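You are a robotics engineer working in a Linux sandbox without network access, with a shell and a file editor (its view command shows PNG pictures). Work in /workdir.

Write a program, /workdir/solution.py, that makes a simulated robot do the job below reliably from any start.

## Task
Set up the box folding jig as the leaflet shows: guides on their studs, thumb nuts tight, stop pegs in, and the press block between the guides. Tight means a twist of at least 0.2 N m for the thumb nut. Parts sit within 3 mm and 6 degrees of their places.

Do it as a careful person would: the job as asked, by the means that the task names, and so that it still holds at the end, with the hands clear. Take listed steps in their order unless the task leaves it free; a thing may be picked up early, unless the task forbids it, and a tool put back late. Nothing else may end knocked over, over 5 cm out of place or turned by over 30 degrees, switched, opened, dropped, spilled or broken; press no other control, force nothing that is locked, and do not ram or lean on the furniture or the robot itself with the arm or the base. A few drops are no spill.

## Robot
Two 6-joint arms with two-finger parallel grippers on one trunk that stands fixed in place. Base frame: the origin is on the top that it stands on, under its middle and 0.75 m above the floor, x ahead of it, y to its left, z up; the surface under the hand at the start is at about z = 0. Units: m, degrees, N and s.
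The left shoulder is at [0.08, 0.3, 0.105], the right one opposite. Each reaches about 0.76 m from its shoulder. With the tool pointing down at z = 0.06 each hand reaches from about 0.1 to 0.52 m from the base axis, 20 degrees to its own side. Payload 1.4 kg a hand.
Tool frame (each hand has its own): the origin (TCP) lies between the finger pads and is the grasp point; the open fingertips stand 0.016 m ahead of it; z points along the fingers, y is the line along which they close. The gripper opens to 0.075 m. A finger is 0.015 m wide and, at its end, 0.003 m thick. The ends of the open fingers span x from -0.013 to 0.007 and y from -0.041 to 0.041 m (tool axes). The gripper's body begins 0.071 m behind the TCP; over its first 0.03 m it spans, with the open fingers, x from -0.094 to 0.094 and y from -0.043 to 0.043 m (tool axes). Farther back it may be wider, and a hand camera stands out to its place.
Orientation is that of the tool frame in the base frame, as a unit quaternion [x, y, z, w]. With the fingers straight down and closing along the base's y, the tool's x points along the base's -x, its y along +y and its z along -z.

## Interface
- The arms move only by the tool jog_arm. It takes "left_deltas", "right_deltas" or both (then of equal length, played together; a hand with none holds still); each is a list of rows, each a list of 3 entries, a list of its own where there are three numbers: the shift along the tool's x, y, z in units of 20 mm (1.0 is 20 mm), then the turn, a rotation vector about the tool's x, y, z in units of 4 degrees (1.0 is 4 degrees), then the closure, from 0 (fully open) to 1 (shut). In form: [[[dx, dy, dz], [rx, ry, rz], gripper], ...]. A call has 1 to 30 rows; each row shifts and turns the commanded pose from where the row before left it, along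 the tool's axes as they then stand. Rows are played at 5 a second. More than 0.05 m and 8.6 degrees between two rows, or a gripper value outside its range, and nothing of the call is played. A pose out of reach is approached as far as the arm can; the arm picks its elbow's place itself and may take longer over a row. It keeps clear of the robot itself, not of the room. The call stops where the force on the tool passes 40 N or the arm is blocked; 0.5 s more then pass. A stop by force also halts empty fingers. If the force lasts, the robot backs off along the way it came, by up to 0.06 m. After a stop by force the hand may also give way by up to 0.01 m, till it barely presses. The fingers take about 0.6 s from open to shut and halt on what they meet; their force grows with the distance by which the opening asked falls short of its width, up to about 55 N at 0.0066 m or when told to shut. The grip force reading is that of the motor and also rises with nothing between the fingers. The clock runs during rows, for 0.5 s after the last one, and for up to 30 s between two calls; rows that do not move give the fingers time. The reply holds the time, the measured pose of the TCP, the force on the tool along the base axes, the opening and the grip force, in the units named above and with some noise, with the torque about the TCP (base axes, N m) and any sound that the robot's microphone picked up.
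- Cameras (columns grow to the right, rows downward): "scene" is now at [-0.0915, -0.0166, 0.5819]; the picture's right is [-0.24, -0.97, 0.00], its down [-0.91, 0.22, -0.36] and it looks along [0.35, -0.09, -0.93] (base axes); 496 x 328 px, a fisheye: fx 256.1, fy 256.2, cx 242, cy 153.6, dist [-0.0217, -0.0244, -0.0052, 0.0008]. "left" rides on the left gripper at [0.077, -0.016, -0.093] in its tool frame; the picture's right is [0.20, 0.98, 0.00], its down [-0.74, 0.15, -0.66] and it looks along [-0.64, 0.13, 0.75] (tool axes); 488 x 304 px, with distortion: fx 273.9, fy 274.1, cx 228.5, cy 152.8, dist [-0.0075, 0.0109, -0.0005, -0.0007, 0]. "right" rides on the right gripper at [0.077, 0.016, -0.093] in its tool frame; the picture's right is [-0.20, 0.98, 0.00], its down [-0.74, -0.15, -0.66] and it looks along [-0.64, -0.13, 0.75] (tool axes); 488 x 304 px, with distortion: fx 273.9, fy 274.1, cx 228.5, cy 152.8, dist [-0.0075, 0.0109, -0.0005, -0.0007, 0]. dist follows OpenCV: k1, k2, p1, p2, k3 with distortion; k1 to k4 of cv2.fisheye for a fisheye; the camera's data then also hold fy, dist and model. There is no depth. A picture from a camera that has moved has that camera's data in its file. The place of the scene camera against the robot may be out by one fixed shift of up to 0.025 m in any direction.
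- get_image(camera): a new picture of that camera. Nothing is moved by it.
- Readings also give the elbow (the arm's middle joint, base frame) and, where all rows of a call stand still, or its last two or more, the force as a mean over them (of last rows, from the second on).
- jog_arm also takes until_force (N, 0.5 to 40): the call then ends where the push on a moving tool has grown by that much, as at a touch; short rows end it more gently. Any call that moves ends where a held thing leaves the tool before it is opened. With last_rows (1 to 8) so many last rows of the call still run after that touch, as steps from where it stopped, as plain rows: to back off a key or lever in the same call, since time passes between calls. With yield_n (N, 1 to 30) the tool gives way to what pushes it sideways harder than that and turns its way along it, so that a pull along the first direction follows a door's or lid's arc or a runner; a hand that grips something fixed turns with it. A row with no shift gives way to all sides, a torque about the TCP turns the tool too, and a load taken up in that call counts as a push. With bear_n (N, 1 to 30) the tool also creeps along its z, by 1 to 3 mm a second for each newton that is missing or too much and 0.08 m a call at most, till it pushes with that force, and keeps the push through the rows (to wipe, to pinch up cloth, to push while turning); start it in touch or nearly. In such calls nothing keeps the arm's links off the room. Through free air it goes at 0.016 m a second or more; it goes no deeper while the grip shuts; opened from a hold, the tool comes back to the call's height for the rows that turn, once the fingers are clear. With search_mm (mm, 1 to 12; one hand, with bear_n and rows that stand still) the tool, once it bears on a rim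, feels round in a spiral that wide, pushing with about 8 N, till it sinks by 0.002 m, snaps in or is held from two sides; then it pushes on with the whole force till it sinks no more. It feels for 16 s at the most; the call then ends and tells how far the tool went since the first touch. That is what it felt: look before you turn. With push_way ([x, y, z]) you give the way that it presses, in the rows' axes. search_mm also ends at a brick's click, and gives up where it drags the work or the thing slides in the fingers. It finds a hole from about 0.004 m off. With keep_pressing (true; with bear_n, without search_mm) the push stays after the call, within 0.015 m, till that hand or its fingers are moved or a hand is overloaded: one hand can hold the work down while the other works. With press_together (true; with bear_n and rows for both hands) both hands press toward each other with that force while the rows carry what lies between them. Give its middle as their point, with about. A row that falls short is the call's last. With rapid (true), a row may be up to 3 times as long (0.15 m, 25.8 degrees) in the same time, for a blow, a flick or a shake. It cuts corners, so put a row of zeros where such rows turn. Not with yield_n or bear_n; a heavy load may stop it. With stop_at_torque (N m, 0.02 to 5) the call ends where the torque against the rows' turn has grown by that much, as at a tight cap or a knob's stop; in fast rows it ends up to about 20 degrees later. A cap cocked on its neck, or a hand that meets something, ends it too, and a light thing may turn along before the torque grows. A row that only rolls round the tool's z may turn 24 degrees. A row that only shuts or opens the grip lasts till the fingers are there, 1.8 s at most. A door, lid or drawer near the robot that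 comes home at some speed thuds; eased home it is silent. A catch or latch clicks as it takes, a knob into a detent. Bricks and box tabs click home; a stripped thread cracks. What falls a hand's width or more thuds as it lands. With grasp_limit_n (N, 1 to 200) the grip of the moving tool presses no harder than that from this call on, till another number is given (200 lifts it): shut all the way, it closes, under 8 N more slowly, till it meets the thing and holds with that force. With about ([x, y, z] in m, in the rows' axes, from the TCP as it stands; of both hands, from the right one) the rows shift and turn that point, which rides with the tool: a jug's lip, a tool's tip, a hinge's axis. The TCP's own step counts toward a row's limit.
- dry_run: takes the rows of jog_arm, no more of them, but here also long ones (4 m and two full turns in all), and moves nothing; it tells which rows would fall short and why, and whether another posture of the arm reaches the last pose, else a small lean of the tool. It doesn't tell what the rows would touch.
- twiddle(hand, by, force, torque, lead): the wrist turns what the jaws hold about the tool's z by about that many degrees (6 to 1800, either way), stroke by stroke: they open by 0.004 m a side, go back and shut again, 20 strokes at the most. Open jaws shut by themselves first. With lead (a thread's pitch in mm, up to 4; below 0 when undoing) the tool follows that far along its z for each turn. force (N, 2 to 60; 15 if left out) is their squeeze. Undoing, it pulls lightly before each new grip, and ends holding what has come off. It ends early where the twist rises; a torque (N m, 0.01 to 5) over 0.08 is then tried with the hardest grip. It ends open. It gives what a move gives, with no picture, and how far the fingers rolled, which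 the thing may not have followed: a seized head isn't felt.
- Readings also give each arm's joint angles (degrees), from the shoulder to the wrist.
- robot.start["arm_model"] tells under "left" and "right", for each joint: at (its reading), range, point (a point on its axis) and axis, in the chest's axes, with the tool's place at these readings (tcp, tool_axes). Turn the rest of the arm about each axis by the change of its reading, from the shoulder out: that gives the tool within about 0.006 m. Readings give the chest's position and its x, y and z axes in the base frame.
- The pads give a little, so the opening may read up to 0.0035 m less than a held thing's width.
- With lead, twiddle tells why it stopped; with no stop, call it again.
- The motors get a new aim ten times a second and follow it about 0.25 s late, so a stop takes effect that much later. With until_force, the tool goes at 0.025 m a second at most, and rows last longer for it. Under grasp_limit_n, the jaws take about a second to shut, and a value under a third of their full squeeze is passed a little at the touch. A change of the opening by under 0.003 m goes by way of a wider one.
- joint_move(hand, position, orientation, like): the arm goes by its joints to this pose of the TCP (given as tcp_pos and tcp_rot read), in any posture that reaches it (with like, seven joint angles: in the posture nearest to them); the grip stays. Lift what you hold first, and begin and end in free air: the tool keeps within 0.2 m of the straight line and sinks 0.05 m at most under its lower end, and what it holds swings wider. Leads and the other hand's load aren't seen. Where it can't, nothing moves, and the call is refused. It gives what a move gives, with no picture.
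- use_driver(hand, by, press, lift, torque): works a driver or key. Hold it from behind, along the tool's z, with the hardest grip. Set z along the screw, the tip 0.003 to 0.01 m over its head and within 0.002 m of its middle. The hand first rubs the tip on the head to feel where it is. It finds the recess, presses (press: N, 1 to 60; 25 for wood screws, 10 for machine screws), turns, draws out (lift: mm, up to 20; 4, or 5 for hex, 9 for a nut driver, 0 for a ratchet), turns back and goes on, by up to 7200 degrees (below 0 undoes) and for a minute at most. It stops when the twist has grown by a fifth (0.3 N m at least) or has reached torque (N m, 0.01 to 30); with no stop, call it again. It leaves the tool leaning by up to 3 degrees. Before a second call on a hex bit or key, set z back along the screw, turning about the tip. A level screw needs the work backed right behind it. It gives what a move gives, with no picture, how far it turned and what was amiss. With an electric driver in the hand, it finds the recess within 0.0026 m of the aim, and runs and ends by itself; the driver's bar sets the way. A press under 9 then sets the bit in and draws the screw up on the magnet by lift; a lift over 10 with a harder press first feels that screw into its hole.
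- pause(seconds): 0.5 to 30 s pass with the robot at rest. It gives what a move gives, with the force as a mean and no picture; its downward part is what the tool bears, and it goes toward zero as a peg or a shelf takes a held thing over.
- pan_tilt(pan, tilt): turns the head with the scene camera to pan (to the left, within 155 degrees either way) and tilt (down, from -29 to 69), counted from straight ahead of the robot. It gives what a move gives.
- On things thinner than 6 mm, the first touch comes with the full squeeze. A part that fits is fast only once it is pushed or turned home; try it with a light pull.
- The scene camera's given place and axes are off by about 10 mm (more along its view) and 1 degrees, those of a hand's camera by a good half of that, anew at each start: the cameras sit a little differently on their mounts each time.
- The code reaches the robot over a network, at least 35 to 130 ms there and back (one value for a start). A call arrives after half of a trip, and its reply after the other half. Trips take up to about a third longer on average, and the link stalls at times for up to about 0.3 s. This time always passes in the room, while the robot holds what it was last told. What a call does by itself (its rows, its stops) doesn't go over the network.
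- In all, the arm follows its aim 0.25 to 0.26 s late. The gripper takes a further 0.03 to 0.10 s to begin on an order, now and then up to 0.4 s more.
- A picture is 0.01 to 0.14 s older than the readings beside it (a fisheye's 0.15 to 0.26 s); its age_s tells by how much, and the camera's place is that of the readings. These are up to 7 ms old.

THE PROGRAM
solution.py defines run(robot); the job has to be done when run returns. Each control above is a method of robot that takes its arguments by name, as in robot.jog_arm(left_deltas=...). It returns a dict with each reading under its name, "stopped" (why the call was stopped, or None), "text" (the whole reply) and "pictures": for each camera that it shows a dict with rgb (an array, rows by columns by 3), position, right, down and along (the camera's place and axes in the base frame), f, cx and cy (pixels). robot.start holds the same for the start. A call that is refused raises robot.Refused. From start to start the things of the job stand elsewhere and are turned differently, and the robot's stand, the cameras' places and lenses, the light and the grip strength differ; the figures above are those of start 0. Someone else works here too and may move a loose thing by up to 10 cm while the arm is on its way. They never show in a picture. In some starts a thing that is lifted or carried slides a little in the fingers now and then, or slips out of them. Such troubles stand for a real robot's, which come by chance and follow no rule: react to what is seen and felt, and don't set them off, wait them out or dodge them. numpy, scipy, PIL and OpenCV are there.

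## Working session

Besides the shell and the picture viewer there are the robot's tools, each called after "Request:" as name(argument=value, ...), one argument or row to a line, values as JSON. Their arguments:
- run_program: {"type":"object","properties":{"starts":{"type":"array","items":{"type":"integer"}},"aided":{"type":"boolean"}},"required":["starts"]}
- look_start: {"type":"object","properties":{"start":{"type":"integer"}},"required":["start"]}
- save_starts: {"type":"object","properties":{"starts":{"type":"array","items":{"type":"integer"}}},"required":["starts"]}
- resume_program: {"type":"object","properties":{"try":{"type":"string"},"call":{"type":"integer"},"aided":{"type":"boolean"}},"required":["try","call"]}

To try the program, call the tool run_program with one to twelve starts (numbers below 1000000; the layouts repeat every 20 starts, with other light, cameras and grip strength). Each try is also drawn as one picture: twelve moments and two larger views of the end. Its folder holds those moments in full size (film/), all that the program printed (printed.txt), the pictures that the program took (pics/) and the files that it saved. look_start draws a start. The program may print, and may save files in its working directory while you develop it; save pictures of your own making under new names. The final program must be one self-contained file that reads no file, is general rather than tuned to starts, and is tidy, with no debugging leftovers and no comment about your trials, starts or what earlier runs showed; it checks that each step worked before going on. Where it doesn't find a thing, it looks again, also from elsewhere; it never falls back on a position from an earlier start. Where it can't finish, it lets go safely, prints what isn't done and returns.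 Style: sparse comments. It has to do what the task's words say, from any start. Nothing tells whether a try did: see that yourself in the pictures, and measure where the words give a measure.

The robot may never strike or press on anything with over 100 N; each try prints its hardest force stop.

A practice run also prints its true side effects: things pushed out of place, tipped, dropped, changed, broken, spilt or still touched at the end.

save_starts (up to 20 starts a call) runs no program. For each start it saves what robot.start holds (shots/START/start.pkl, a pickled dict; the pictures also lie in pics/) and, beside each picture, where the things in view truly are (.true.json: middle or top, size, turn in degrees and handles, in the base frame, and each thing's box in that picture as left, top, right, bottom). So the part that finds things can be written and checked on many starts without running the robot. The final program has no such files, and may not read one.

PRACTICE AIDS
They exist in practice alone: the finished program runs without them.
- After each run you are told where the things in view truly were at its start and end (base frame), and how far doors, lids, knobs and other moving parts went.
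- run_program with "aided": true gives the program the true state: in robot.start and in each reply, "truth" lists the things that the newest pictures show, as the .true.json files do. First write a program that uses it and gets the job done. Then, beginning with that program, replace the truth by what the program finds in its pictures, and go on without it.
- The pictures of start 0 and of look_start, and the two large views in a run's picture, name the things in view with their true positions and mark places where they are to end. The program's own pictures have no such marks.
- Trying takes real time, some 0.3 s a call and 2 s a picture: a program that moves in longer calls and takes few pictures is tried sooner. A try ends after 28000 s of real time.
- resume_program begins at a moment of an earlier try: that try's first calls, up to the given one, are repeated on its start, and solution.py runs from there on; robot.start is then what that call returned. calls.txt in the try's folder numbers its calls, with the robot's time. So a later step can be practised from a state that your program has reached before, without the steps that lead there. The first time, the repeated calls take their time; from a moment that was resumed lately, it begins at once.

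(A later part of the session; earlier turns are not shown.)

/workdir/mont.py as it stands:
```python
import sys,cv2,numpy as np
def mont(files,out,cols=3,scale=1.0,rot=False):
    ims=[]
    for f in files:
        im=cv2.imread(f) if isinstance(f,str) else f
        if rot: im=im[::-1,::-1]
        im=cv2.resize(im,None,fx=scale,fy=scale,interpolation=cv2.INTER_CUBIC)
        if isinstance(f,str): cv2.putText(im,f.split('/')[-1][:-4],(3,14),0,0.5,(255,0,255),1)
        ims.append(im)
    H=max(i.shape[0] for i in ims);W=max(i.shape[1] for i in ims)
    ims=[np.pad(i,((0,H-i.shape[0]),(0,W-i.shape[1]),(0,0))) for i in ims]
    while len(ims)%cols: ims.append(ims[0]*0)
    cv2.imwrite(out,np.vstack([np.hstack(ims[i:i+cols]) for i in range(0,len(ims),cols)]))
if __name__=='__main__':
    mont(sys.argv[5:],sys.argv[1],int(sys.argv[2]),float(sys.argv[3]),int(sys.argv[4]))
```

```bash
cd /workdir; cat src/e_plan.py src/f_eyes.py
```

```text
from d_arm import *  # build: drop


# ---------------------------------------------------------------- planning

ROOM = 2 * DEG


class Grip:
    """A way to hold a thing: the tool's pose T in its frame, its width there and the opening around it.

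    With the thing turned by rest, the fingertips are at x with their lower corner at the height tip.
    """

    def __init__(self, x, tip, tilt, width, opening, yaw=0.0, rest=np.eye(3), cost=0.0):
        a = tilt * DEG
        lean = frame(rot(-Y * a) @ DOWN, np.multiply((-9 * np.sin(a), 0, 12.7 * np.cos(a) + 6 * abs(np.sin(a))), MM))
        self.T = frame(rest.T) @ flat(x * MM, 0, tip * MM, yaw) @ lean
        self.width, self.opening = width * MM, opening * MM
        self.cost = cost + (tilt / 22) ** 2


def grips(shape):
    tilts = (0, 6, -6, 12, -12, 18, -18, 24, 30)
    if shape is NUT:
        return [Grip(0, 5.5, tilt, 25.5, 42) for tilt in tilts]
    if shape is PEG:
        lying = [Grip(17, -5.5, tilt, 16, 34, yaw, shape.rests[1]) for yaw in (0, np.pi)
                 for tilt in (0, 18, -18, 36, -36, 40, -40)]
        return [Grip(0, 11, tilt, 16, 34) for tilt in tilts + (35, 40)] + lying
    if shape is BLOCK:
        return [Grip(0, 44, tilt, 36, 60) for tilt in tilts + (35, 40)]
    return [Grip(-45.2, 13.5, tilt, 14, 27, yaw) for yaw in (np.pi / 2, -np.pi / 2) for tilt in tilts]


def spins(shape):
    step = shape.period or 15 * DEG
    return np.array([flat(0, 0, 0, a) for a in np.arange(0, 2 * np.pi - 1e-6, step)])


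def clearance(movers, bodies, enough=0.02):
    """The least distance between two sets of bodies, up to enough."""
    least = enough
    for a in movers:
        for b in bodies:
            if norm(a.centre - b.centre) < a.shape.radius + b.shape.radius + least:
                for one, other in ((a, b), (b, a)):
                    T = inv(other.T) @ one.T
                    middle = apply(T, one.shape.centre)
                    near = [piece for piece in other.shape.pieces
                            if piece.gap(middle[None])[0] < one.shape.radius + least]
                    if near and one.shape.radius < 0.15:
                        points = apply(T, one.shape.skin)
                        least = min(least, *(piece.gap(points).min() for piece in near))
    return least


def stance(arm, poses, opening, rise, obstacles):
    """Of some tool poses the one that is best to reach from rise above: its cost and index, or None."""
    raised = poses.copy()
    raised[:, 2, 3] += rise
    q, room = arm.solve(poses)
    if room.max() > ROOM:
        room = np.minimum(room, arm.solve(raised, q)[1])
    costs = 3 * np.maximum(1 - room / (8 * DEG), 0) ** 2 + 0.3 * (q[:, 5] / 2) ** 2
    best = None
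    for k in np.argsort(costs):
        if best and costs[k] >= best[0]:
            break
        if room[k] > ROOM:
            gap = clearance(arm.hand(poses[k], opening), obstacles, 8 * MM)
            if gap > 2 * MM:
                cost = costs[k] + 3 * max(1 - gap / (8 * MM), 0) ** 2
                best = min(best or (cost, k), (cost, k))
    return best


def sweep(arm, grip, point, obstacles):
    """The longest run of headings, clockwise, through which the hand can turn a nut at a point."""
    out = point - apply(arm.base, arm.chain.points[0])
    yaws = np.arctan2(out[1], out[0]) + np.arange(120, -121, -6) * DEG
    poses = np.array([flat(*point, yaw) @ grip.T for yaw in yaws])
    q, room = arm.solve(poses)
    room = np.minimum(room, arm.solve(flat(0, 0, THREAD_TOP - NUT_SEAT) @ poses, q)[1])
    best = run = []
    for yaw, T, margin in zip(yaws, poses, room):
        free = margin > 2.5 * DEG and clearance(arm.hand(T, grip.opening), obstacles, 4 * MM) > 2.3 * MM
        run = run + [yaw] if free else []
        best = max(best, run, key=len)
    return best


def route(arm, goal, width, obstacles, margin=10 * MM):
    """Joint angles from here to the goal, swung up at the shoulder just enough to pass over everything."""
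    def movers(q):
        T = arm.pose(q)
        return arm.hand(T, width) + ([Body(arm.held.shape, T @ arm.grip)] if arm.held else [])

    def lifted(q, height):
        for _ in range(40):
            if min(apply(body.T, body.shape.points)[:, 2].min() for body in movers(q)) >= height:
                break
            q = q - DEG * SHOULDER
        return q

    count = int(np.abs((goal - arm.q) * (1, 1, 1, 0.5, 0.5, 0.3)).max() / (2.5 * DEG)) + 2
    far = norm((arm.pose(goal) - arm.pose())[:2, 3]) > 0.06
    for height in np.arange(60 if far and not arm.held else 20, 111, 10) * MM:
        path = [lifted(q, height) for q in np.linspace(arm.q, goal, count)]
        if all(clearance(movers(q), obstacles, margin) >= margin for q in path):
            break
    return np.array(path + [goal])
from e_plan import *  # build: drop


# ---------------------------------------------------------------- knowing where things are

RESTING = spread(10, 10, 0.5, 0.4, 0.4, 10)
ROUGH = spread(10, 10, 2, 1, 1, 10)
SEATED = spread(0.4, 0.4, 0.3, 0.3, 0.3, 2)
UNSURE = spread(3, 3, 4, 4, 4, 5)
HELD = spread(1.2, 0.4, 1.2, 1, 3, 1)


class Bench:
    """The robot's picture of the table: the parts, the arms and the means to update them."""

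    def __init__(self, robot):
        self.robot, self.arms = robot, []
        self.parts = ([Body(GUIDES[colour], name=colour + " guide") for colour in GUIDES for _ in range(2)]
                      + [Body(BLOCK, name="press block")] + [Body(NUT, name="thumb nut") for _ in range(4)]
                      + [Body(PEG, name="stop peg") for _ in range(2)])

    def call(self, control, **arguments):
        reply = getattr(self.robot, control)(**arguments)
        if control != "get_image":
            for arm in self.arms:
                arm.note(reply)
                if arm.held:
                    arm.held.T = arm.pose() @ arm.grip
        return reply

    def picture(self, camera):
        return View(self.call("get_image", camera=camera)["pictures"][camera])

    def known(self):
        return FIXED + [part for part in self.parts if part.found]

    def obstacles(self, *besides):
        return [body for body in self.known() + [TABLE, LEAFLET] if body not in besides and body is not MAT]

    @staticmethod
    def region(view, x, y, heights):
        """The part of a picture that shows the space over a rectangle about the plate's middle."""
        grid = np.linspace(-1, 1, 25)
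        seen = apply(inv(view.T), [(min(a * x, 0.16), b * y, z) for a in grid for b in grid for z in heights])
        mask = np.zeros(view.size[::-1], np.uint8)
        if (seen[:, 2] > 0.01).sum() > 2:
            corners = np.clip(view.lens(seen[seen[:, 2] > 0.01]), -3000, 3000)
            cv2.fillConvexPoly(mask, cv2.convexHull(corners.astype(np.int32)), 1)
        return mask

    def evidence(self, view, shape, others):
        """Above 0 where the picture has the shape's colour, 0 where it may be something else."""
        evidence = 2 * view.maps[shape.colour] - 1
        if shape.colour in WARM:
            sure = np.maximum(self.region(view, 0.155, 0.365, [BOARD_TOP]), view.maps["gold"] * (shape is not BLOCK))
            evidence = np.minimum(evidence, sure)
        others = [body for body in others if body not in FIXED]
        return evidence * self.region(view, 0.25, 0.48, [0, 0.03]) * (1 - paint(view, others, 2))

    def relocate(self, view, part, hands):
        """Looks all over a picture for a part."""
        others = [body for body in self.known() if body is not part] + hands
        evidence = self.evidence(view, part.shape, others)
        tried, best, camera, slack = [], 0.0, view.T, 0.5 * view.fisheye
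        for score, area, T in search(view, part.shape, evidence, tumbled=part.shape is PEG or not view.fisheye):
            probe = Body(part.shape, T)
            fresh = all(norm(offset(T, other) * np.repeat([30, 2], 3)) > 0.8 for other in tried)
            if len(tried) < 6 and fresh and score > (0.4 - slack) * area and self.alone(view, probe, evidence):
                tried.append(T)
                _, tally = fit(view, spread(*[0.01] * 6), [probe], others + [probe], {probe: ROUGH},
                               reaches=(4, 3, 3) if view.fisheye else (12, 7, 4, 3))
                view.T = camera
                samples, fitting = tally.get(probe, (0, 0))
                score = slide(view, probe, evidence, 1)[0] + slack * area
                merit = score * fitting / (samples + 1) * (1 if T[2, 2] > 0.9 else 0.9)
                if merit > best and fitting > (0.4 if view.fisheye else 0.6) * samples:
                    best, part.T = merit, probe.T
        part.found = part.found or best > 0
        return best > 0

    @staticmethod
    def alone(view, probe, evidence):
        """Whether the colour ends at the outline, as it would not on a bigger thing."""
        near, far = (2, 4) if view.fisheye else (5, 9)
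        around = paint(view, [probe], far) > paint(view, [probe], near)
        return (evidence[around] > 0).mean() < 0.3

    def find_plate(self):
        """Sets the world frame by the green mat, as the scene camera sees it."""
        for pan, tilt in ((3, 50), (20, 50), (-15, 55)):
            self.call("pan_tilt", pan=pan, tilt=tilt)
            self.call("pause", seconds=0.5)
            view = self.picture("scene")
            _, labels, stats, _ = cv2.connectedComponentsWithStats((view.maps["green"] > 0.5).astype(np.uint8))
            for k in 1 + np.argsort(-stats[1:, 4])[:3]:
                points = view.on_plane(np.argwhere(labels == k)[:, ::-1].astype(float), PLATE_TOP)
                (x, y), sides, turn = cv2.minAreaRect(points[:, :2].astype(np.float32))
                if 0.1 < min(sides) and max(sides) < 0.17:
                    self.scene_base = inv(flat(x, y, 0, wrap(turn * DEG, np.pi / 2)))
                    return view
        raise Trouble("the jig plate was not found")

    def survey(self, view=None):
        """Finds the loose parts in a picture of the scene camera."""
        view = view or self.picture("scene")
        given = view.T
        view.T = self.scene_base @ given
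        hands = [body for arm in self.arms for body in arm.hand()]
        fit(view, spread(12, 12, 12, 1.5, 1.5, 2), [MAT, BOARD], FIXED + hands, reaches=(8, 6, 4, 3, 3))
        self.scene_base = view.T @ inv(given)
        for part in self.parts:
            if part.found:
                count, share = colour_share(view, part, self.known() + hands)
                if count >= 10 and share < (0.6 if part.home is None else 0.25):
                    part.found, part.home = False, None
        for part in self.parts:
            if not part.found:
                self.relocate(view, part, hands)
        return view

    def look(self, arm, doubts=None, reaches=(16, 9, 5, 3, 3)):
        """Fits the arm's pose, what it holds and the parts nearby to a picture of its camera.

        A part whose outline is found there is marked as seen; doubts overrides how well parts are known.
        """
        view = self.picture(arm.side)
        if arm.mount_cov[0, 0] > (0.25 * MM) ** 2 and not arm.held and arm.width > 0.01:
            self.fit_mount(arm, view)
        prior, J = arm.camera()
        axes = np.kron(np.eye(2), arm.pose()[:3, :3])
        expected = {}
        for part in self.parts:
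            if part is arm.held:
                expected[part] = arm.pose() @ arm.taken, axes @ HELD @ axes.T
            elif part.home is not None:
                expected[part] = part.home, SEATED
            else:
                T = settled(part.shape, part.T)
                expected[part] = T, UNSURE if T is part.T else RESTING
        left_out = []
        for first in (True, False):
            view.T, hand = prior, arm.hand()[:2]
            for part in self.parts:
                part.T, part.seen = expected[part][0], False
            near = [part for part in self.parts if part.found and part not in left_out and sees(view, part)
                    and norm(part.centre - prior[:3, 3]) < 0.22 + part.shape.radius]
            loose = {part: (doubts or {}).get(part, expected[part][1]) for part in near}
            covs, tally = fit(view, J @ arm.cov @ J.T, [MAT, BOARD, PLATE, RACK] + near, self.known() + hand, loose,
                              hand + [arm.held] * bool(arm.held), reaches)
            if not arm.calibrated and tally.get(MAT, (0, 0))[1] < max(0.6 * tally.get(MAT, (0, 0))[0], 50):
                return False
            missing = [part for part in near if not self.confirm(view, part, tally, hand)]
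            for part in near:
                if not part.seen and part is not arm.held:
                    part.T = expected[part][0]
            if not first:
                break
            left_out = [part for part in near if not part.seen and part is not arm.held and tally[part][1] > 5]
            for part in missing:
                part.found = part.home is not None or part is arm.held
            for part in self.parts:
                if not part.found and self.relocate(view, part, hand):
                    expected[part] = settled(part.shape, part.T), ROUGH
                    left_out = [other for other in left_out if other is not part] + [None]
            if not left_out:
                break
        arm.learn(view.T, covs[view])
        if arm.held:
            if arm.held.seen:
                arm.grip = inv(arm.pose()) @ arm.held.T
                if norm(offset(arm.grip, arm.taken) / np.repeat([2 * MM, 4 * DEG], 3)) > 1:
                    arm.taken = arm.grip
            arm.held.T = arm.pose() @ arm.grip
        self.view, self.tally = view, tally  # build: drop
        return True

    def confirm(self, view, part, tally, hand):
        """Marks a part as seen if the fit found it. False if it should be in plain sight and is not."""
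        count, share = colour_share(view, part, self.known() + hand)
        samples, fitting = tally.get(part, (0, 0))
        part.seen = samples >= 20 and fitting > 0.5 * samples and share > 0.7
        radius = part.shape.radius * view.f[0] / norm(part.centre - view.T[:3, 3])
        return part.seen or count < 0.6 * radius ** 2 or not view.inside(view.project(part.centre), 15)[0]

    def fit_mount(self, arm, view):
        """Finds from the fingers' outlines how the camera sits on the hand."""
        view.T = arm.mount
        fingers = arm.hand(np.eye(4))[:2]
        coarse = (40, 30, 20, 12) if arm.mount_cov[0, 0] > (3 * MM) ** 2 else ()
        covs, tally = fit(view, arm.mount_cov, fingers, fingers, reaches=coarse + (8, 5, 3, 3))
        if all(fitting > 0.4 * samples for samples, fitting in tally.values()):
            arm.mount, arm.mount_cov = view.T, covs[view]
```

```bash
cd /workdir; cat src/g_moves.py src/h_job.py
```

```text
from f_eyes import *  # build: drop


# ---------------------------------------------------------------- handling

def log(*a):  # build: drop
    pass  # build: drop


class Handler(Bench):
    """Moves of one arm: going, taking, fitting and letting go."""

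    def start(self):
        self.find_plate()
        self.arms = [Arm(self.call, side, self.robot.start, self.scene_base) for side in ("left", "right")]
        for arm in self.arms:
            arm.anchor()
            arm.follow([arm.q - 3 * DEG * SHOULDER, self.parking(arm)], width=SPAN)
            arm.parked = True
        self.survey()

    @staticmethod
    def parking(arm):
        side = 1 if arm.side == "left" else -1
        return arm.chain.inverse(frame(rot(Z * side * 0.5) @ DOWN, (0.28, side * 0.43, 0.135)))[0]

    def park(self, arm):
        if not arm.parked:
            self.travel(arm, self.parking(arm))
            arm.parked = True

    def engage(self, arm):
        """Clears the table for an arm. True if it had yet to be calibrated."""
        for other in self.arms:
            if other is not arm:
                self.park(other)
        fresh = not arm.calibrated
        if fresh:
            self.calibrate(arm)
        return fresh

    def travel(self, arm, q, width=None):
        """Goes to joint angles over whatever is in the way."""
        span = arm.width if width is None else max(arm.width, width)
        arm.follow(route(arm, q, span, self.obstacles(arm.held)), width=width)

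    def viewpoint(self, arm, point, distance=0.095, roll=0.0):
        """Joint angles from which the hand's camera sees a point well; None if there are none."""
        choices = [(yaw, tilt) for yaw in np.arange(-180, 180, 15) for tilt in (0, 10, -10, 20, 30)]
        poses = np.array([frame(rot(Z * yaw * DEG) @ rot(-Y * tilt * DEG) @ DOWN, point) @ flat(0.012, 0, -distance)
                          for yaw, tilt in choices])
        q, room = arm.solve(poses)
        costs = (np.array(choices)[:, 1] / 15) ** 2 + (q[:, 5] - roll) ** 2 * 3
        for k in np.argsort(costs):
            if room[k] > ROOM and clearance(arm.hand(poses[k], SPAN), self.obstacles(arm.held)) > 12 * MM:
                return q[k]
        return None

    def calibrate(self, arm):
        """Learns the arm's errors from three views of the mat."""
        views = 0
        for roll, width in ((-1.2, SPAN), (0.0, 0.03), (1.2, 0.055), (0.6, SPAN), (-0.6, 0.04), (0.0, SPAN)):
            q = self.viewpoint(arm, MAT.centre, 0.11 - 0.01 * views, roll if arm.side == "left" else -roll)
            if q is not None:
                arm.follow([q], width=width)
                views += self.look(arm, reaches=(60, 45, 30, 20, 12, 8, 5, 3, 3)[2 * (views > 1):])
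            if views == 3:
                arm.calibrated = True
                return
        raise Trouble(f"the {arm.side} camera did not find the mat")

    @staticmethod
    def above(arm, T, rise):
        """Joint angles that put the tool about rise over a pose."""
        path = arm.line(shifted(T, Z * rise), arm.solve(T)[0])
        short = T[2, 3] + rise - arm.pose(path[-1])[2, 3]
        return path[-1] - SHOULDER * short / norm((inv(arm.base) @ T)[:2, 3] - arm.chain.points[0, :2])

    @staticmethod
    def reach(arm, goal, tolerance=2 * MM, tries=2):
        """Goes straight to a tool pose and corrects what the friction leaves."""
        for _ in range(tries):
            arm.follow(arm.line(goal), 0.08)
            if norm(offset(goal, arm.pose())[:3]) < tolerance:
                break

    @staticmethod
    def rise(arm, height, width=None):
        """Sets the fingers, if asked, and goes straight up."""
        path = arm.line(shifted(arm.pose(), Z * height))
        short = arm.pose()[2, 3] + height - arm.pose(path[-1])[2, 3]
        path = np.vstack([path, path[-1] - SHOULDER * short / 0.45])
        arm.follow(path, 0.08, width=width, jaws_first=width is not None)

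    def pick(self, arm, part, grip, turn):
        """Takes a part. False if it was not where it was thought to be."""
        before = part.T
        T = part.T @ turn @ grip.T
        top = apply(part.T, part.shape.points)[:, 2].max()
        steep = angle(T[:3, 2], -Z) > 32 * DEG
        q = self.viewpoint(arm, part.centre, 0.05, arm.solve(T)[0][5]) if steep else None
        if q is not None:
            self.travel(arm, q, grip.opening)
        for hover in (q is None, True)[:1 + (q is not None)]:
            if hover:
                T = part.T @ turn @ grip.T
                self.travel(arm, self.above(arm, T, top + 24 * MM - T[2, 3]), grip.opening)
            self.look(arm)
            if not part.seen and not (hover and steep):
                part.found = False
            if not part.found or self.apart(part, before):
                return False
        for _ in range(3):
            self.reach(arm, part.T @ turn @ grip.T)
            self.look(arm)
            miss = offset(part.T @ turn @ grip.T, arm.pose())
            log("at part", miss, part.seen)  # build: drop
            if not part.found or self.apart(part, before):
                self.rise(arm, top + 24 * MM - arm.pose()[2, 3])
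                return False
            if norm(miss[:3]) < 2.5 * MM:
                break
        part.T = part.T @ turn
        self.grasp(arm, part, grip)
        return True

    @staticmethod
    def apart(part, T):
        d = offset(part.T, T)
        turn = norm(d[3:]) if part.shape.period else angle(part.T[:3, 2], T[:3, 2])
        return norm(d[:3]) > 12 * MM or turn > 12 * DEG

    def grasp(self, arm, part, grip):
        """Shuts the fingers, which centre the part between them, and lifts it."""
        height = arm.pose()[2, 3]
        nominal = inv(grip.T)
        d = offset(inv(arm.pose()) @ part.T, nominal)
        middle = apply(inv(arm.pose()), part.centre)
        arm.taken = moved(nominal, np.r_[0, 0, 0, 0, d[4], 0])
        arm.taken[[0, 2], 3] += (middle - apply(arm.taken, part.shape.centre))[[0, 2]]
        arm.held, arm.grip = part, arm.taken
        self.rise(arm, 22 * MM, 0.0)
        log("width", arm.width, "rose", arm.pose()[2, 3] - height)  # build: drop
        if not -4.5 * MM < arm.width - grip.width < 3 * MM or arm.pose()[2, 3] < height + 12 * MM:
            if arm.width > 3 * MM:
                self.reach(arm, shifted(arm.pose(), Z * (height - arm.pose()[2, 3])), tries=1)
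            self.release(arm, 25 * MM)
            raise Trouble(f"the {part.name} was not lifted")

    @staticmethod
    def trim(arm, point, aim):
        """Brings a point of the held part over an aim by the wrist's joints alone."""
        for _ in range(3):
            here = apply(arm.held.T, point)
            miss = (aim - here)[:2]
            log("trim", miss * 1000)  # build: drop
            if norm(miss) < 0.6 * MM:
                break
            arm.follow([arm.q + np.r_[0, 0, 0, np.linalg.solve(arm.jacobian(here)[:2, 3:5], miss), 0]])

    def watch(self, arm):
        """Looks at the held part, more widely if it has slid in the fingers."""
        self.look(arm)
        if not arm.held.seen:
            axes = np.kron(np.eye(2), arm.pose()[:3, :3])
            self.look(arm, {arm.held: axes @ spread(6, 0.7, 6, 2, 15, 2) @ axes.T}, (40, 28, 18, 12, 8, 5, 3, 3))
        if not arm.held.seen:
            raise Trouble(f"the {arm.held.name} does not sit in the fingers as it should")

    def insert(self, arm, place, goal):
        """Brings the held part over its fit and lowers it by the shoulder alone, which keeps the aim."""
        part, entry = arm.held, place.entry
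        slack = 2.5 * MM if part.shape is BLOCK else 0.7 * MM
        for attempt in range(7):
            bias = rot(Z * attempt * 2.4) @ X * 1.3 * MM * (attempt > 1)
            self.reach(arm, shifted(goal, Z * (entry + 4 * MM)) @ inv(arm.grip), 3 * MM)
            for last in (False, False, True):
                self.watch(arm)
                here = apply(part.T, place.tip)
                drift = arm.jacobian(here)[:3, 1]
                aim = apply(goal, place.tip) + Z * entry + bias
                aim = aim + drift / drift[2] * (here[2] - aim[2])
                log("hover", offset(part.T, goal), "miss", (aim - here)[:2] * 1000, "grip", offset(arm.grip, arm.taken))  # build: drop
                if norm((aim - here)[:2]) < slack:
                    break
                if norm((aim - here)[:2]) > 4 * MM or norm(offset(part.T, goal)[3:5]) > 3 * DEG:
                    self.reach(arm, shifted(goal, Z * (entry + 4 * MM)) @ inv(arm.grip), 3 * MM)
                else:
                    self.trim(arm, place.tip, aim)
                    if norm((aim - here)[:2]) < 2 * MM:
                        break
            log("MISS", (aim - apply(part.T, place.tip))[:2] * 1000)  # build: drop
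            depth = part.T[2, 3] - goal[2, 3] - entry + 9 * MM
            arm.follow([arm.q - SHOULDER * depth / drift[2]], 0.03, free=False)
            log("sunk", place.name, offset(part.T, goal), arm.force)  # build: drop
            if part.T[2, 3] - goal[2, 3] < entry - 3.5 * MM and self.lower(arm, goal):
                return
            self.rise(arm, goal[2, 3] + entry + 7 * MM - part.T[2, 3])
        raise Trouble(f"the {part.name} did not go into its place")

    @staticmethod
    def lower(arm, goal):
        """Presses the held part lightly down to a pose. True if it got there."""
        for push in (3 * MM, 8 * MM):
            if arm.held.T[2, 3] - goal[2, 3] > 1 * MM:
                arm.follow(arm.line(shifted(goal, -Z * push) @ inv(arm.grip)), 0.04, free=False)
                log("seat", offset(arm.held.T, goal), arm.force)  # build: drop
            if arm.held.T[2, 3] - goal[2, 3] < 2 * MM:
                return True
        return False

    def release(self, arm, height):
        arm.held = None
        self.rise(arm, height, min(max(arm.width, 8 * MM) + 12 * MM, SPAN))

    def put(self, arm, place, turn):
        """Sets the held part at a place, lets go and looks how it sits."""
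        part, goal = arm.held, place.T @ turn
        self.travel(arm, self.above(arm, goal @ inv(arm.grip), place.entry + 14 * MM))
        self.watch(arm)
        if place.entry:
            self.insert(arm, place, goal)
        else:
            self.lower(arm, goal)
        top = apply(part.T, part.shape.points)[:, 2].max()
        self.release(arm, top + 20 * MM - arm.pose()[2, 3])
        for swing in (0, 1, -1):
            if swing:
                q = self.viewpoint(arm, apply(place.T, part.shape.centre), 0.07, arm.q[5] + swing * 1.2)
                if q is None:
                    continue
                self.travel(arm, q, 0.06)
            part.T, part.found = place.T, True
            self.look(arm, {part: UNSURE})
            log("put", place.name, part.seen, offset(part.T, place.T))  # build: drop
            if part.seen:
                break
from g_moves import *  # build: drop


# ---------------------------------------------------------------- the job

SPOTS = [(-80, -85), (-80, 65), (0, 0), (-45, -210), (-45, -290), (-45, 210), (-45, 290), (65, 210), (65, 290)]


class Job(Handler):
    def spots(self, shape, rests, besides=None):
        """Free places to set a thing down at."""
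        others = [body for body in self.known() if body not in (BOARD, PLATE, MAT, besides)]
        places = []
        for rest in rests:
            if shape is PEG and rest[2, 2] > 0.9:
                places += [peg_hole("holder", x, y) for x, y in HOLDER_HOLES]
                continue
            period = shape.period if rest[2, 2] > 0.9 else 2 * np.pi
            places += [Place("spot", shape, resting(shape, rot(Z * yaw) @ rest, x * MM, y * MM))
                       for x, y in SPOTS for yaw in np.arange(0, period - 0.1 if period else 1, np.pi / 2)]
        return [place for place in places
                if clearance([Body(shape, place.T)], [b for b in others if b is not RACK or not place.entry]) > 8 * MM
                and np.ptp([ground(*p[:2]) for p in apply(place.T, shape.points)]) == 0]

    def holds(self, stop, options, besides):
        """For each arm and grip that can serve a place: the cost and the thing's turn about its axis."""
        turns, obstacles, found = spins(stop.shape), self.obstacles(*besides), {}
        for arm in self.arms:
            for grip in options:
                poses = stop.T @ turns @ grip.T
                level = np.flatnonzero((np.abs(poses[:, 2, 1]) < 0.1) & (poses[:, 2, 2] < -0.55))
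                best = len(level) and stance(arm, poses[level], grip.opening, stop.entry + 8 * MM, obstacles)
                if best:
                    found[arm, grip] = best[0] + grip.cost / 2 + 0.1 * arm.parked, turns[level[best[1]]]
        return found

    def plan(self, place, parts):
        """The first leg of the cheapest way for one of the parts to a place, by way of spots if need be."""
        shape, options, table = place.shape, grips(place.shape), {}

        def serving(stop, part=None):
            if stop not in table:
                there = [part] if part else [p for p in parts if norm(p.T[:3, 3] - stop.T[:3, 3]) < 0.03]
                table[stop] = self.holds(stop, options, there)
            return table[stop]

        def extend(ways, stop):
            found = [(cost + here[key][0] + there[0], serving(stop), first or (part, *key, here[key][1], stop, there[1]), part)
                     for cost, here, first, part in ways for key, there in serving(stop).items() if key in here]
            return sorted(found, key=lambda way: way[0])[:1]

        ways = [(0.0, serving(Place("", shape, part.T, 12), part), None, part) for part in parts]
        rests = [rest for rest in shape.rests if rest[2, 2] > 0.9 or any(p.T[2, 2] < 0.9 for p in parts) or shape is PEG]
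        done, stops = extend(ways, place), None
        for relays in (1, 2, 3):
            if done and done[0][0] < 5 * relays:
                break
            stops = stops or self.spots(shape, rests)
            ways = [(way[0] + 3, *way[1:]) for stop in stops for way in extend(ways, stop)]
            done = sorted(done + extend(ways, place), key=lambda way: way[0])
        if not done:
            raise Trouble(f"no way to take the {parts[0].name} to its place")
        log("plan", place.name, done[0][0], done[0][2][1].side, done[0][2][4].name, done[0][2][4].T[:3, 3] * 1000, done[0][2][2].cost)  # build: drop
        return done[0][2]

    def loose(self, shape):
        """The parts of a shape that are not in place, looked for all over the table if none is known."""
        def found():
            return [part for part in self.parts if part.shape is shape and part.found and part.home is None]

        if not found():
            for arm in self.arms:
                self.park(arm)
            self.survey()
        for arm, side in zip(self.arms, (1, -1)):
            for x, y in ((0, 260), (-70, 70), (70, 70), (-110, 260), (90, 260), (0, 370), (-190, 120)):
                if not found():
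                    self.engage(arm)
                    q = self.viewpoint(arm, np.multiply((x, side * y, 20), MM), 0.08)
                    if q is not None:
                        self.travel(arm, q, SPAN)
                        self.look(arm)
        if not found():
            raise Trouble("the part was not found")
        return found()

    def occupant(self, place):
        return next((part for part in self.parts if part.home is not None and place.has(part)), None)

    def fill(self, place):
        """Brings a part to its place."""
        for _ in range(8):
            for part in self.parts:
                if part.seen and part.home is None and place.has(part):
                    part.home = shifted(place.T, Z * min(part.T[2, 3] - place.T[2, 3], 0) * (part.shape is NUT))
                    part.T = part.home
            if self.occupant(place):
                return
            part, arm, grip, turn, stop, final = self.plan(place, self.loose(place.shape))
            if not self.engage(arm) and self.pick(arm, part, grip, turn):
                self.put(arm, stop, final)
        raise Trouble("it did not get there")

    def nut_hold(self, nut):
        """The arm, grip and headings with which a nut is turned in the longest strokes."""
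        point, obstacles = np.r_[nut.home[:2, 3], NUT_SEAT], self.obstacles(nut)
        choices = [(arm, grip, sweep(arm, grip, point, obstacles))
                   for arm in self.arms for grip in (Grip(0, 8, tilt, 25.5, 39) for tilt in (14, 17, 20, 23))]
        arm, grip, yaws = max(choices, key=lambda choice: len(choice[2]) * (0.8 if choice[0].parked else 1))
        if len(yaws) < 6:
            raise Trouble("there is no room to turn it")
        return arm, grip, np.array(yaws)

    def tighten(self, nut):
        arm, grip, yaws = self.nut_hold(nut)
        log("sweep", arm.side, grip.cost, np.degrees(yaws[[0, -1]]))  # build: drop
        self.engage(arm)

        def pose(yaw):
            return flat(*nut.home[:3, 3], yaw) @ grip.T

        def now():
            return yaws.mean() + wrap(heading(arm.pose() @ inv(grip.T)) - yaws.mean())

        def arc(end):
            return arm.solve([pose(yaw) for yaw in np.linspace(now(), end, int(abs(end - now()) / (5 * DEG)) + 2)[1:]])[0]

        def check():
            self.look(arm, {nut: spread(0.5, 0.5, 2, 1, 1, 1)})
            log("nut", nut.seen, nut.T[2, 3] * 1000, nut.home[2, 3] * 1000, self.truth(nut))  # build: drop
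            if nut.seen:
                nut.home = flat(*nut.home[:2, 3], np.clip(nut.T[2, 3], NUT_SEAT, THREAD_TOP))

        self.travel(arm, self.above(arm, pose(yaws[0]), 20 * MM), grip.opening)
        check()
        self.reach(arm, pose(yaws[0]))
        extra = 0
        for stroke in range(40):
            if stroke % 3 == 0:
                check()
            begin = now()
            arm.follow(arc(yaws[-1]), turn=110 * DEG, width=23.5 * MM, jaws_first=True, free=False)
            extra += nut.home[2, 3] <= NUT_SEAT + 1e-5
            nut.home = flat(*nut.home[:2, 3], max(nut.home[2, 3] - PITCH * (begin - now()) / (2 * np.pi), NUT_SEAT))
            log("turned", np.degrees(begin - now()), arm.force, arm.torque, arm.width, self.truth(nut))  # build: drop
            twist = arm.torque[2]
            arm.follow(arc(yaws[0]), turn=110 * DEG, width=grip.opening, jaws_first=True)
            log("back", offset(arm.pose(), pose(yaws[0])), self.truth(nut))  # build: drop
            if twist > 0.2 or extra > 1:
                break
        check()
        self.experiment(arm, nut, arc, now, grip)
        self.rise(arm, 22 * MM)

    def recover(self):
        """Frees the hands after a failed step: what is held is set down, and the hand goes up."""
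        for arm in self.arms:
            part = arm.held
            if part and arm.width < 3 * MM:
                part.found, arm.held = False, None
            if arm.held:
                self.rise(arm, 15 * MM)
            elif not arm.parked:
                self.rise(arm, max(0.095 - arm.pose()[2, 3], 5 * MM), min(max(arm.width, 0.02) + 8 * MM, SPAN))
            if not arm.anchored:
                arm.anchor()
            if arm.held:
                self.set_aside(arm)
            elif part:
                self.look(arm)

    def set_aside(self, arm):
        part = arm.held
        turns, obstacles = spins(part.shape), self.obstacles(part)
        rest = max(part.shape.rests, key=lambda rest: rest[2] @ part.T[2, :3])
        for spot in sorted(self.spots(part.shape, [rest], part), key=lambda spot: norm(spot.T[:2, 3] - part.T[:2, 3])):
            poses = spot.T @ turns @ inv(arm.grip)
            best = stance(arm, poses, arm.width + 12 * MM, 20 * MM, obstacles)
            if best:
                goal = spot.T @ turns[best[1]]
                self.travel(arm, self.above(arm, poses[best[1]], spot.entry + 14 * MM))
                self.look(arm)
                if spot.entry:
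                    self.insert(arm, spot, goal)
                break
        else:
            goal = resting(part.shape, part.T[:3, :3], *part.centre[:2])
        self.lower(arm, goal)
        self.release(arm, 45 * MM)
        self.look(arm, {part: UNSURE})

    def attempt(self, step, *arguments):
        """Does a step, with fresh starts after trouble. Gives the last trouble if it never worked."""
        for _ in range(5):
            try:
                if trouble_before := any(arm.held or not arm.anchored for arm in self.arms) or self.shaken:
                    self.recover()
                self.shaken = False
                step(*arguments)
                return None
            except (Trouble, self.robot.Refused) as trouble:
                log("TROUBLE", trouble)  # build: drop
                self.shaken, last = True, str(trouble)
        return last
```

```bash
cd /workdir; cat harness.py solution.py fake.py rp.py feas.py; ls runs | tail -30; du -sh runs; df -h /workdir | tail -1
```

```text
"""Development wrapper: logs, overlays and snapshots."""
import sys, pickle, time, os, traceback
sys.path.insert(0,'/workdir/src')
import h_job
from h_job import *
np.set_printoptions(suppress=True,linewidth=220,precision=2)
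S=type('S',(),dict(n=0,t=0.,pics=0,REC=[],truth=None,save=True))
T0=time.time()
def fmt(a):
    if isinstance(a,np.ndarray) and a.shape==(6,) and np.abs(a[:3]).max()<0.2: return str(a*np.repeat([1000,57.3],3))
    if isinstance(a,(float,np.floating)): return '%.4g'%a
    return str(a)
def log(*a):
    with open('log.txt','a') as f: print('[%d %.0fs r%.0f]'%(S.n,S.t,time.time()-T0),*map(fmt,a),file=f)
for m in list(sys.modules.values()):
    if getattr(m,'__file__',None) and '/workdir/src' in m.__file__: m.log=log
class Proxy:
    def __init__(s,r): s.r=r; s.start=r.start; s.Refused=r.Refused
    def __getattr__(s,name):
        def f(**k):
            S.n+=1
            out=getattr(s.r,name)(**k); S.t=out.get('time_s',S.t); S.REC.append((name,k,out))
            if out.get('truth'): S.truth=out['truth']
            extra=[l for l in out.get('text','').split('\n') if l.strip() and not l.startswith(('time_s','left_','right_','chest','head pan','left joints','right joints'))]
            if name!='get_image' and (extra or out.get('stopped')): log('TEXT',name,out.get('stopped'),extra)
            return out
        return f
def overlay(job,view,bodies,tag):
    raw=[o for n,k,o in S.REC if n=='get_image'][-1]['pictures']; raw=list(raw.values())[0]['rgb']
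    im=cv2.resize(np.ascontiguousarray(raw[:,:,::-1]),None,fx=1.5,fy=1.5,interpolation=cv2.INTER_CUBIC)
    bodies=[b for b in bodies if sees(view,b)]
    for b in bodies:
        for p in visible_outline(view,b,bodies,3.0)[1]: cv2.circle(im,tuple(np.round(((p+0.5)*1.5-0.5)*16).astype(int)),7,(255,0,255),-1,cv2.LINE_AA,4)
    cv2.putText(im,'%d %s'%(S.n,tag),(4,18),0,0.6,(255,0,255),2)
    cv2.imwrite('v%04d.jpg'%S.n,im,[1,90])
_look=Bench.look; _survey=Bench.survey
def look(s,arm,*a,**k):
    before=arm.pose(); pk=pickle.dumps(state(s)); r=_look(s,arm,*a,**k)
    if not r: log('look FAILED'); return r
    S.LOOK.append((S.n,arm.side,pk,tuple({s.parts.index(p):c for p,c in x.items()} if isinstance(x,dict) else x for x in a),k,arm.q.copy(),s.view.T.copy()))
    log('  look',arm.side,offset(arm.pose(),before),' '.join('%s %d/%d%s'%(b.name.replace(' guide','').replace('thumb ','').replace('press ','').replace('stop ',''),t[1],t[0],'?'*(b in s.parts and not b.seen)) for b,t in s.tally.items() if t[0]>5),*['LOST '+p.name for p in s.parts if not p.found])
    if S.save: overlay(s,s.view,s.known()+arm.hand()[:2],arm.side)
    return r
def survey(s,*a,**k):
    v=_survey(s,*a,**k); log('survey',[(p.name[:6],np.round(p.centre[:2]*1000).tolist()) if p.found else 'LOST '+p.name for p in s.parts if p.home is None])
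    if S.save: overlay(s,v,s.known(),'scene')
    return v
S.LOOK=[]
Bench.look=look; Bench.survey=survey
def state(job):
    return dict(n=S.n,scene=job.scene_base,parts=[{k:v for k,v in p.__dict__.items() if k!='shape'} for p in job.parts],
        arms=[{k:(job.parts.index(v) if k=='held' and v else v) for k,v in a.__dict__.items() if k!='call'} for a in job.arms],
        more={k:v for k,v in job.__dict__.items() if k not in('robot','arms','parts','view','tally','scene_base')})
def restore(job,st):
    job.scene_base=st['scene']; S.n=st['n']; job.arms=[]; job.__dict__.update(st['more'])
    for p,d in zip(job.parts,st['parts']): p.__dict__.update(d)
    for d in st['arms']:
        a=Arm.__new__(Arm); a.__dict__.update(d); a.call=job.call
        if a.held is not None: a.held=job.parts[a.held]
        job.arms.append(a)
def snap(job,tag):
    pickle.dump(state(job),open('snap_%04d.pkl'%S.n,'wb')); log('SNAP',tag)
def dev(robot,body,resume=None):
    job=Job(Proxy(robot)); t=time.time()
    try:
        if resume: restore(job,pickle.load(open(resume,'rb')))
        body(job)
    except Exception: log(traceback.format_exc()); print(traceback.format_exc()[-300:])
    log('END real %.0f cpu %.0f'%(time.time()-t,time.process_time()))
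    pickle.dump((dict(robot.start),S.REC,S.LOOK),open('rec.pkl','wb'))

def truth(name):
    P=[x for x in S.truth or [] if x['name']=='jig plate']
    if P: S.P=np.array(P[0]['centre'])*[1,1,0]
    return [(np.round((np.array(x['centre'])-getattr(S,'P',0))*1000,1).tolist(),x['yaw'],x['tilt']) for x in S.truth or [] if name in x['name']]

def _truth(job,part):
    t=truth(part.name.split()[-1]); return min(t,key=lambda x:norm(np.array(x[0])-part.centre*1000)) if t else None
Job.truth=_truth; Job.shaken=False
import sys; sys.path.insert(0,'/workdir')
from harness import *
def experiment(j,arm,nut,arc,now,grip):
    first=not hasattr(S,'done'); S.done=1
    top=0.55 if not (first and S.strip) else 2.5
    arm.jaws(0.0); y=now(); y0=y
    for k in range(30):
        y-=4*DEG
        q=arc(y)[-1]
        arm.play(np.array([q+arm.lead.mean(0)]*2),[1.0]*2)
        log('twist',np.degrees(y0-y),np.degrees(y0-now()),arm.force,arm.torque,arm.width,j.truth(nut))
        if arm.torque[2]>top: break
    arm.jaws(grip.opening); j.look(arm); log('after',arm.torque,j.truth(nut))
Job.experiment=experiment
def body(j):
    P=[x['centre'] for x in j.robot.start['truth'] if x['name']=='jig plate'][0]; S.strip=P[1]<0.01
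    j.start()
    for place in PLACES:
        r=j.attempt(j.fill,place)
        if not r and place.shape is NUT: r=j.attempt(j.tighten,j.occupant(place))
        snap(j,place.name)
        if r: print(place.name,r); break
    for a in j.arms: j.park(a)
def run(robot): dev(robot,body)
"""A crude offline stand-in for the robot, to catch logic errors."""
import sys,pickle,json,os
sys.path.insert(0,'/workdir/src')
from d_arm import *
COL=dict(grey=(200,198,195),steel=(135,135,140),green=(35,85,60),blue=(35,75,150),yellow=(200,150,30),red=(180,40,40),wood=(190,140,85),dark=(50,48,48),white=(215,213,210),table=(170,120,70),paper=(200,200,190))
class Fake:
    class Refused(Exception): pass
    def __init__(s,k,seed=0,events=None):
        s.rng=r=np.random.default_rng(seed+k); d=s.d=pickle.load(open(f'/workdir/shots/{k}/start.pkl','rb')); s.t=0.; s.n=0; s.events=events
        tr=json.load(open(f'/workdir/shots/{k}/pics/000_scene.true.json'))['things']+json.load(open(f'/workdir/shots/{k}/pics/000_left.true.json'))['things']
        P=np.array([x for x in tr if x['name']=='jig plate'][0]['centre']); s.base=flat(-P[0],-P[1],0); s.parts=[]
        for x in {tuple(x['centre']):x for x in tr}.values():
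            n=x['name']; sh=GUIDES[n.split()[0]] if 'guide' in n else NUT if 'nut' in n else PEG if 'peg' in n else BLOCK if 'block' in n else None
            if sh: s.parts.append(Body(sh,resting(sh,rot(Z*(x['yaw']-90)*DEG)@rot(Y*x['tilt']*DEG),*(x['centre']-P)[:2]),n))
        if sum(p.shape is GUIDES['yellow'] for p in s.parts)<2: s.parts.append(Body(GUIDES['yellow'],resting(GUIDES['yellow'],rot(Z*-173*DEG),-0.057,0.312),'yellow guide'))
        s.A={}
        for h in ('left','right'):
            a=s.A[h]=type('A',(),{})(); a.c=Chain(d['arm_model'][h],np.array([0,0,0.105])); a.off=r.normal(0,1,6)*np.radians([1,1,1,3,2,2]); a.base=moved(s.base,r.normal(0,1,6)*[.01,.01,.003,.003,.003,.01])
            a.cmd=frame(Rotation.from_quat(d[h+'_tcp_rot']).as_matrix(),d[h+'_tcp_pos']); a.q=a.c.inverse(a.cmd)[0]; a.w=0.075; a.held=None; a.M0=inv(a.cmd)@View(d['pictures'][h]).T
            a.M=moved(a.M0,r.normal(0,1,6)*[.005,.003,.005,.004,.004,.004]); a.hi=np.radians([.45,1.45,1,1.45,1.2,.85])*r.uniform(.8,1.1,6); a.lo=-a.hi*[1,1.4,1,1,1,1]; a.tz=0
        s.scene=pickle.load(open('/workdir/shots/7/start.pkl','rb'))['pictures']['scene']
        s.start={**d,**s.reply(),"truth":tr}
    def tool(s,a): return a.base@a.c.forward(a.q+a.off)[0]
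    def reply(s,stopped=None,text=''):
        s.n+=1; s.t+=0.6; o=dict(stopped=stopped,text=text,time_s=s.t)
        for h,a in s.A.items():
            T=a.c.forward(a.q)[0]; o.update({h+'_tcp_pos':np.round(T[:3,3],4),h+'_tcp_rot':np.round(Rotation.from_matrix(T[:3,:3]).as_quat(),3),h+'_joint angles':np.insert(np.degrees(a.q),2,0),h+'_width':a.w,h+'_wrist_force':[0,0,0],h+'_torque':[0,0,a.tz],h+'_grip_force':0})
        if s.events: s.events(s)
        return o
    def floor(s,b):
        x,y=b.T[:2,3]; low=apply(b.T,b.shape.points)[:,2].min(); g=ground(*b.centre[:2])
        stud=min(np.hypot(x-a*MM,y-c*MM) for a,c,_ in STUDS.values()); hole=min(np.hypot(x-a*MM,y-c*MM) for a,c in list(PEG_HOLES.values())+[(-115,-227),(-115,-293)])
        if b.shape is NUT and stud<0.012: return max(0.028,0.034-getattr(b,'run',0)) if stud<0.0015 or b.T[2,3]<0.039 else 0.041
        if b.shape is PEG and hole<(0.0015 if b.T[2,3]>0.027 else 0.006) and b.T[2,2]>0.9: return 0.02
        if b.shape in GUIDES.values() and 0.0015<stud<0.012 and b.T[2,3]>0.037: return 0.041
        return g+b.T[2,3]-low
    def drop(s,a):
        b,a.held=a.held,None; R=min([rot(np.cross(b.T[:3,:3]@r[2],Z)) for r in b.shape.rests],key=lambda R:norm(rotvec(R))) if b.shape is not PEG or b.T[2,2]>0.9 else rot(np.cross(b.T[:3,2],unit(b.T[:3,2]*[1,1,0])))
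        b.T=frame(R@b.T[:3,:3],b.T[:3,3]); b.T[2,3]=s.floor(b); a.tz=0
        v=min([np.array(v[:2])*MM for v in [*STUDS.values(),*PEG_HOLES.values(),*HOLDER_HOLES]],key=lambda v:norm(v-b.T[:2,3]))
        if norm(v-b.T[:2,3])<0.006 and b.T[2,3]<0.036: b.T[:2,3]=v
    def step(s,a,g):
        qc,ok=a.c.inverse(a.cmd,a.q); bad=not ok or np.any(qc<a.c.limits[:,0]) or np.any(qc>a.c.limits[:,1])
        q=np.clip(a.q,qc-a.hi,qc-a.lo); a.q=q+(q!=a.q)*s.rng.normal(0,1,6)*np.radians([.06,.15,.15,.15,.08,.1]); s.t+=0.2; w=0.075*(1-g)
        if a.held:
            b=a.held; y0=heading(b.T)
            for _ in range(200):
                b.T=s.tool(a)@a.grip
                if b.shape is NUT and abs(b.T[2,3]-s.floor(b))<0.002 and 0.026<b.T[2,3]<0.037 and _==0: b.run=getattr(b,'run',0)-wrap(heading(b.T)-y0)/(2*np.pi)*0.001; a.tz=0.07+0.3*(b.run>0.006)
                if b.T[2,3]>=s.floor(b)-1e-4: break
                a.q[1]-=0.03*DEG
            if w>a.w+0.004: s.drop(a)
            else: return bad
        T=s.tool(a)
        for b in s.parts:
            p=apply(inv(T)@b.T,np.vstack([b.shape.skin,(b.shape.skin+np.roll(b.shape.skin,40,0))/2])) if b.shape not in GUIDES.values() else apply(inv(T)@b.T,np.mgrid[-52:-38:2.7,-20:20:2,9:24:2].reshape(3,-1).T*MM)
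            p=p[(np.abs(p[:,0])<0.007)&(p[:,2]<0.0127)&(p[:,2]>-0.015)&(np.abs(p[:,1])<a.w/2+0.002)]
            if len(p) and w<np.ptp(p[:,1]):
                a.held=b; a.grip=flat(0,-(p[:,1].max()+p[:,1].min())/2,0)@inv(T)@b.T; w=np.ptp(p[:,1])-0.002
        a.w=w
        return bad
    def jog_arm(s,left_deltas=None,right_deltas=None,rapid=False,**k):
        for h,rows in (('left',left_deltas),('right',right_deltas)):
            a=s.A[h]; assert len(rows or [])<=30
            for d,r,g in rows or []:
                assert norm(d)*0.02<=0.05*(1+2*rapid) and norm(r)*4<=8.6*(1+2*rapid) and 0<=g<=1,(d,r,g)
                a.cmd=a.cmd@frame(rot(np.array(r)*4*DEG),np.array(d)*0.02)
                if s.step(a,g): return s.reply(None,'out of reach')
        return s.reply()
    def joint_move(s,hand,position,orientation):
        a=s.A[hand]; a.cmd=frame(Rotation.from_quat(orientation).as_matrix(),position); s.step(a,1-a.w/0.075); return s.reply()
    def twiddle(s,**k): return s.reply()
    def pause(s,seconds): return s.reply()
    def pan_tilt(s,pan,tilt): return s.reply()
    def get_image(s,camera):
        pic=dict(s.scene if camera=='scene' else s.d['pictures'][camera]); v=View(pic); s.n+=1
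        if camera=='scene': v.T=moved(s.base@v.T,np.array([.008,-.01,.005,.01,-.01,.01]))
        else:
            a=s.A[camera]; T=a.c.forward(a.q)[0]@a.M0; pic.update(position=T[:3,3],right=T[:3,0],down=T[:3,1],along=T[:3,2]); v.T=s.tool(a)@a.M
        B=FIXED+[TABLE,LEAFLET]+s.parts+[Body(FINGERS[k],s.tool(a)@flat(0,k*a.w/2,0)) for a in s.A.values() for k in (1,-1)]
        px=np.mgrid[:v.size[1],:v.size[0]][::-1].reshape(2,-1).T.astype(float); B=[b for b in B if sees(v,b)]
        i,dep=cast(v,B,px); im=np.array([COL[b.shape.colour] for b in B]+[(150,150,150)],float)[i]
        W=v.T[:3,3]+v.rays(px)*np.minimum(dep,9)[:,None]
        for k,b in enumerate(B):
            for ring,_ in b.shape.rims:
                j=np.flatnonzero(i==k); im[j[norm(apply(inv(b.T),W[j])-ring.mean(0))<norm(ring[0]-ring.mean(0))]]*=0.4
        im=cv2.GaussianBlur((im.reshape(*v.size[::-1],3)/255)**2.2,(0,0),0.7)**(1/2.2)*255
        pic['rgb']=np.clip(im+s.rng.normal(0,2,im.shape),0,255).astype(np.uint8)
        return dict(pictures={camera:pic})
if __name__=='__main__':
    import importlib.util
    sp=importlib.util.spec_from_file_location('sol',sys.argv[2] if len(sys.argv)>2 else '/workdir/solution.py'); m=importlib.util.module_from_spec(sp); sp.loader.exec_module(m)
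    os.makedirs('/tmp/fk'+sys.argv[1],exist_ok=True); os.chdir('/tmp/fk'+sys.argv[1]); os.system('rm -f *')
    f=Fake(int(sys.argv[1])); m.run(f)
    for p in f.parts: print(p.name,np.round(p.T[:3,3]*1000,1),round(np.degrees(heading(p.T))),round(p.T[2,2],3))
"""Offline replay of recorded looks."""
import sys; sys.path.insert(0,'/workdir')
from harness import *
import harness
from mont import mont
def load(run):
    st,REC,LOOK=pickle.load(open(f'/workdir/runs/{run}/rec.pkl','rb')); return st,REC,LOOK
def pic(REC,n,first=0):
    return list(REC[n-1-first][2]['pictures'].values())[0]
def maps(p,which=('yellow','wood','dark')):
    v=View(p); return np.dstack([v.maps[k] for k in which[::-1]])*255
class Rb:
    start={}; Refused=Exception
    def __init__(s,o): s.o=o
    def get_image(s,camera): return s.o
def jobat(REC,L,first=0):
    n,side,pk,a,k,q,VT=L
    j=Job(Rb(REC[n-1-first][2])); restore(j,pickle.loads(pk)); return j,j.arms[side=='right']
def ov(j,view,raw,bodies,tag='',k=1.5):
    im=cv2.resize(np.ascontiguousarray(raw[:,:,::-1]),None,fx=k,fy=k,interpolation=cv2.INTER_CUBIC)
    bodies=[b for b in bodies if sees(view,b)]
    for b in bodies:
        pts,px,nr,rim=visible_outline(view,b,bodies,3.0)
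        if len(px):
            m=find_edges(view,b.shape.colour,px,nr,rim,3)
            for p,mm in zip(px,m): cv2.circle(im,tuple(np.round(((p+0.5)*k-0.5)*16).astype(int)),12,(0,255,0) if abs(mm)<1 else (0,0,255) if np.isnan(mm) else (255,0,255),-1,cv2.LINE_AA,4)
    cv2.putText(im,tag,(4,18),0,0.6,(255,0,255),2); return im
def commands(st,REC,side):
    """Per jog call of a side: n, commanded poses (base), reading."""
    chain=Chain(st['arm_model'][side],np.array(st['chest position'])); out=[]; T=None
    for n,(name,k,o) in enumerate(REC,1):
        if name in('get_image',): continue
        R=frame(Rotation.from_quat(o[side+'_tcp_rot']).as_matrix(),o[side+'_tcp_pos'])
        q=chain.inverse(R,np.radians(o[side+'_joint angles'])[chain.real])[0]
        if name=='joint_move' and k['hand']==side: T=frame(Rotation.from_quat(k['orientation']).as_matrix(),k['position'])
        if name=='jog_arm' and side+'_deltas' in k:
            Ts=[]
            for s,t,c in k[side+'_deltas']:
                T=T@frame(rot(np.array(t)*4*DEG),np.array(s)*0.02); Ts.append(T)
            out.append((n,np.array(Ts),q,o,k))
            if o['stopped']: T=R
    return chain,out
from harness import *
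d=pickle.load(open('/workdir/shots/7/start.pkl','rb'))
G=[Body(p.shape,p.T,p.name) for p in PLACES[:4]]
OB=G+[BOARD,PLATE,LEAFLET,PINS]
arm=Arm(None,'right',d,flat(-0.365,-0.105,0))
for t in (14,17):
  g=Grip(0,7.5,t,25.5,39)
  for y in range(-90,160,20):
    H=arm.hand(flat(0,-0.1235,0.028,y*DEG)@g.T,g.opening)
    print(t,y,[(b.name,[round(clearance([h],[b],0.006)*1000,1) for h in H]) for b in OB if clearance(H,[b],0.006)<0.005])
for g in grips(BLOCK):
    T=flat(0,0,0.02)@spins(BLOCK)@g.T; q,room=arm.solve(T); r2=arm.solve(flat(0,0,0.052)@T,q)[1]
    print(g.cost,np.degrees(room),np.degrees(r2),clearance(arm.hand(T[0],g.opening),OB))
002_start1
003_start15
004_start7
005_start7
006_start13
006_start7
007_start13
007_start7
008_start1
008_start12
008_start3
008_start7
009_start1
009_start12
009_start3
009_start7
010_start4
010_start7
011_start12
011_start14
011_start16
011_start3
011_start5
011_start7
920M	runs
/dev/vda        252G  2.6G   79G   4% /
```

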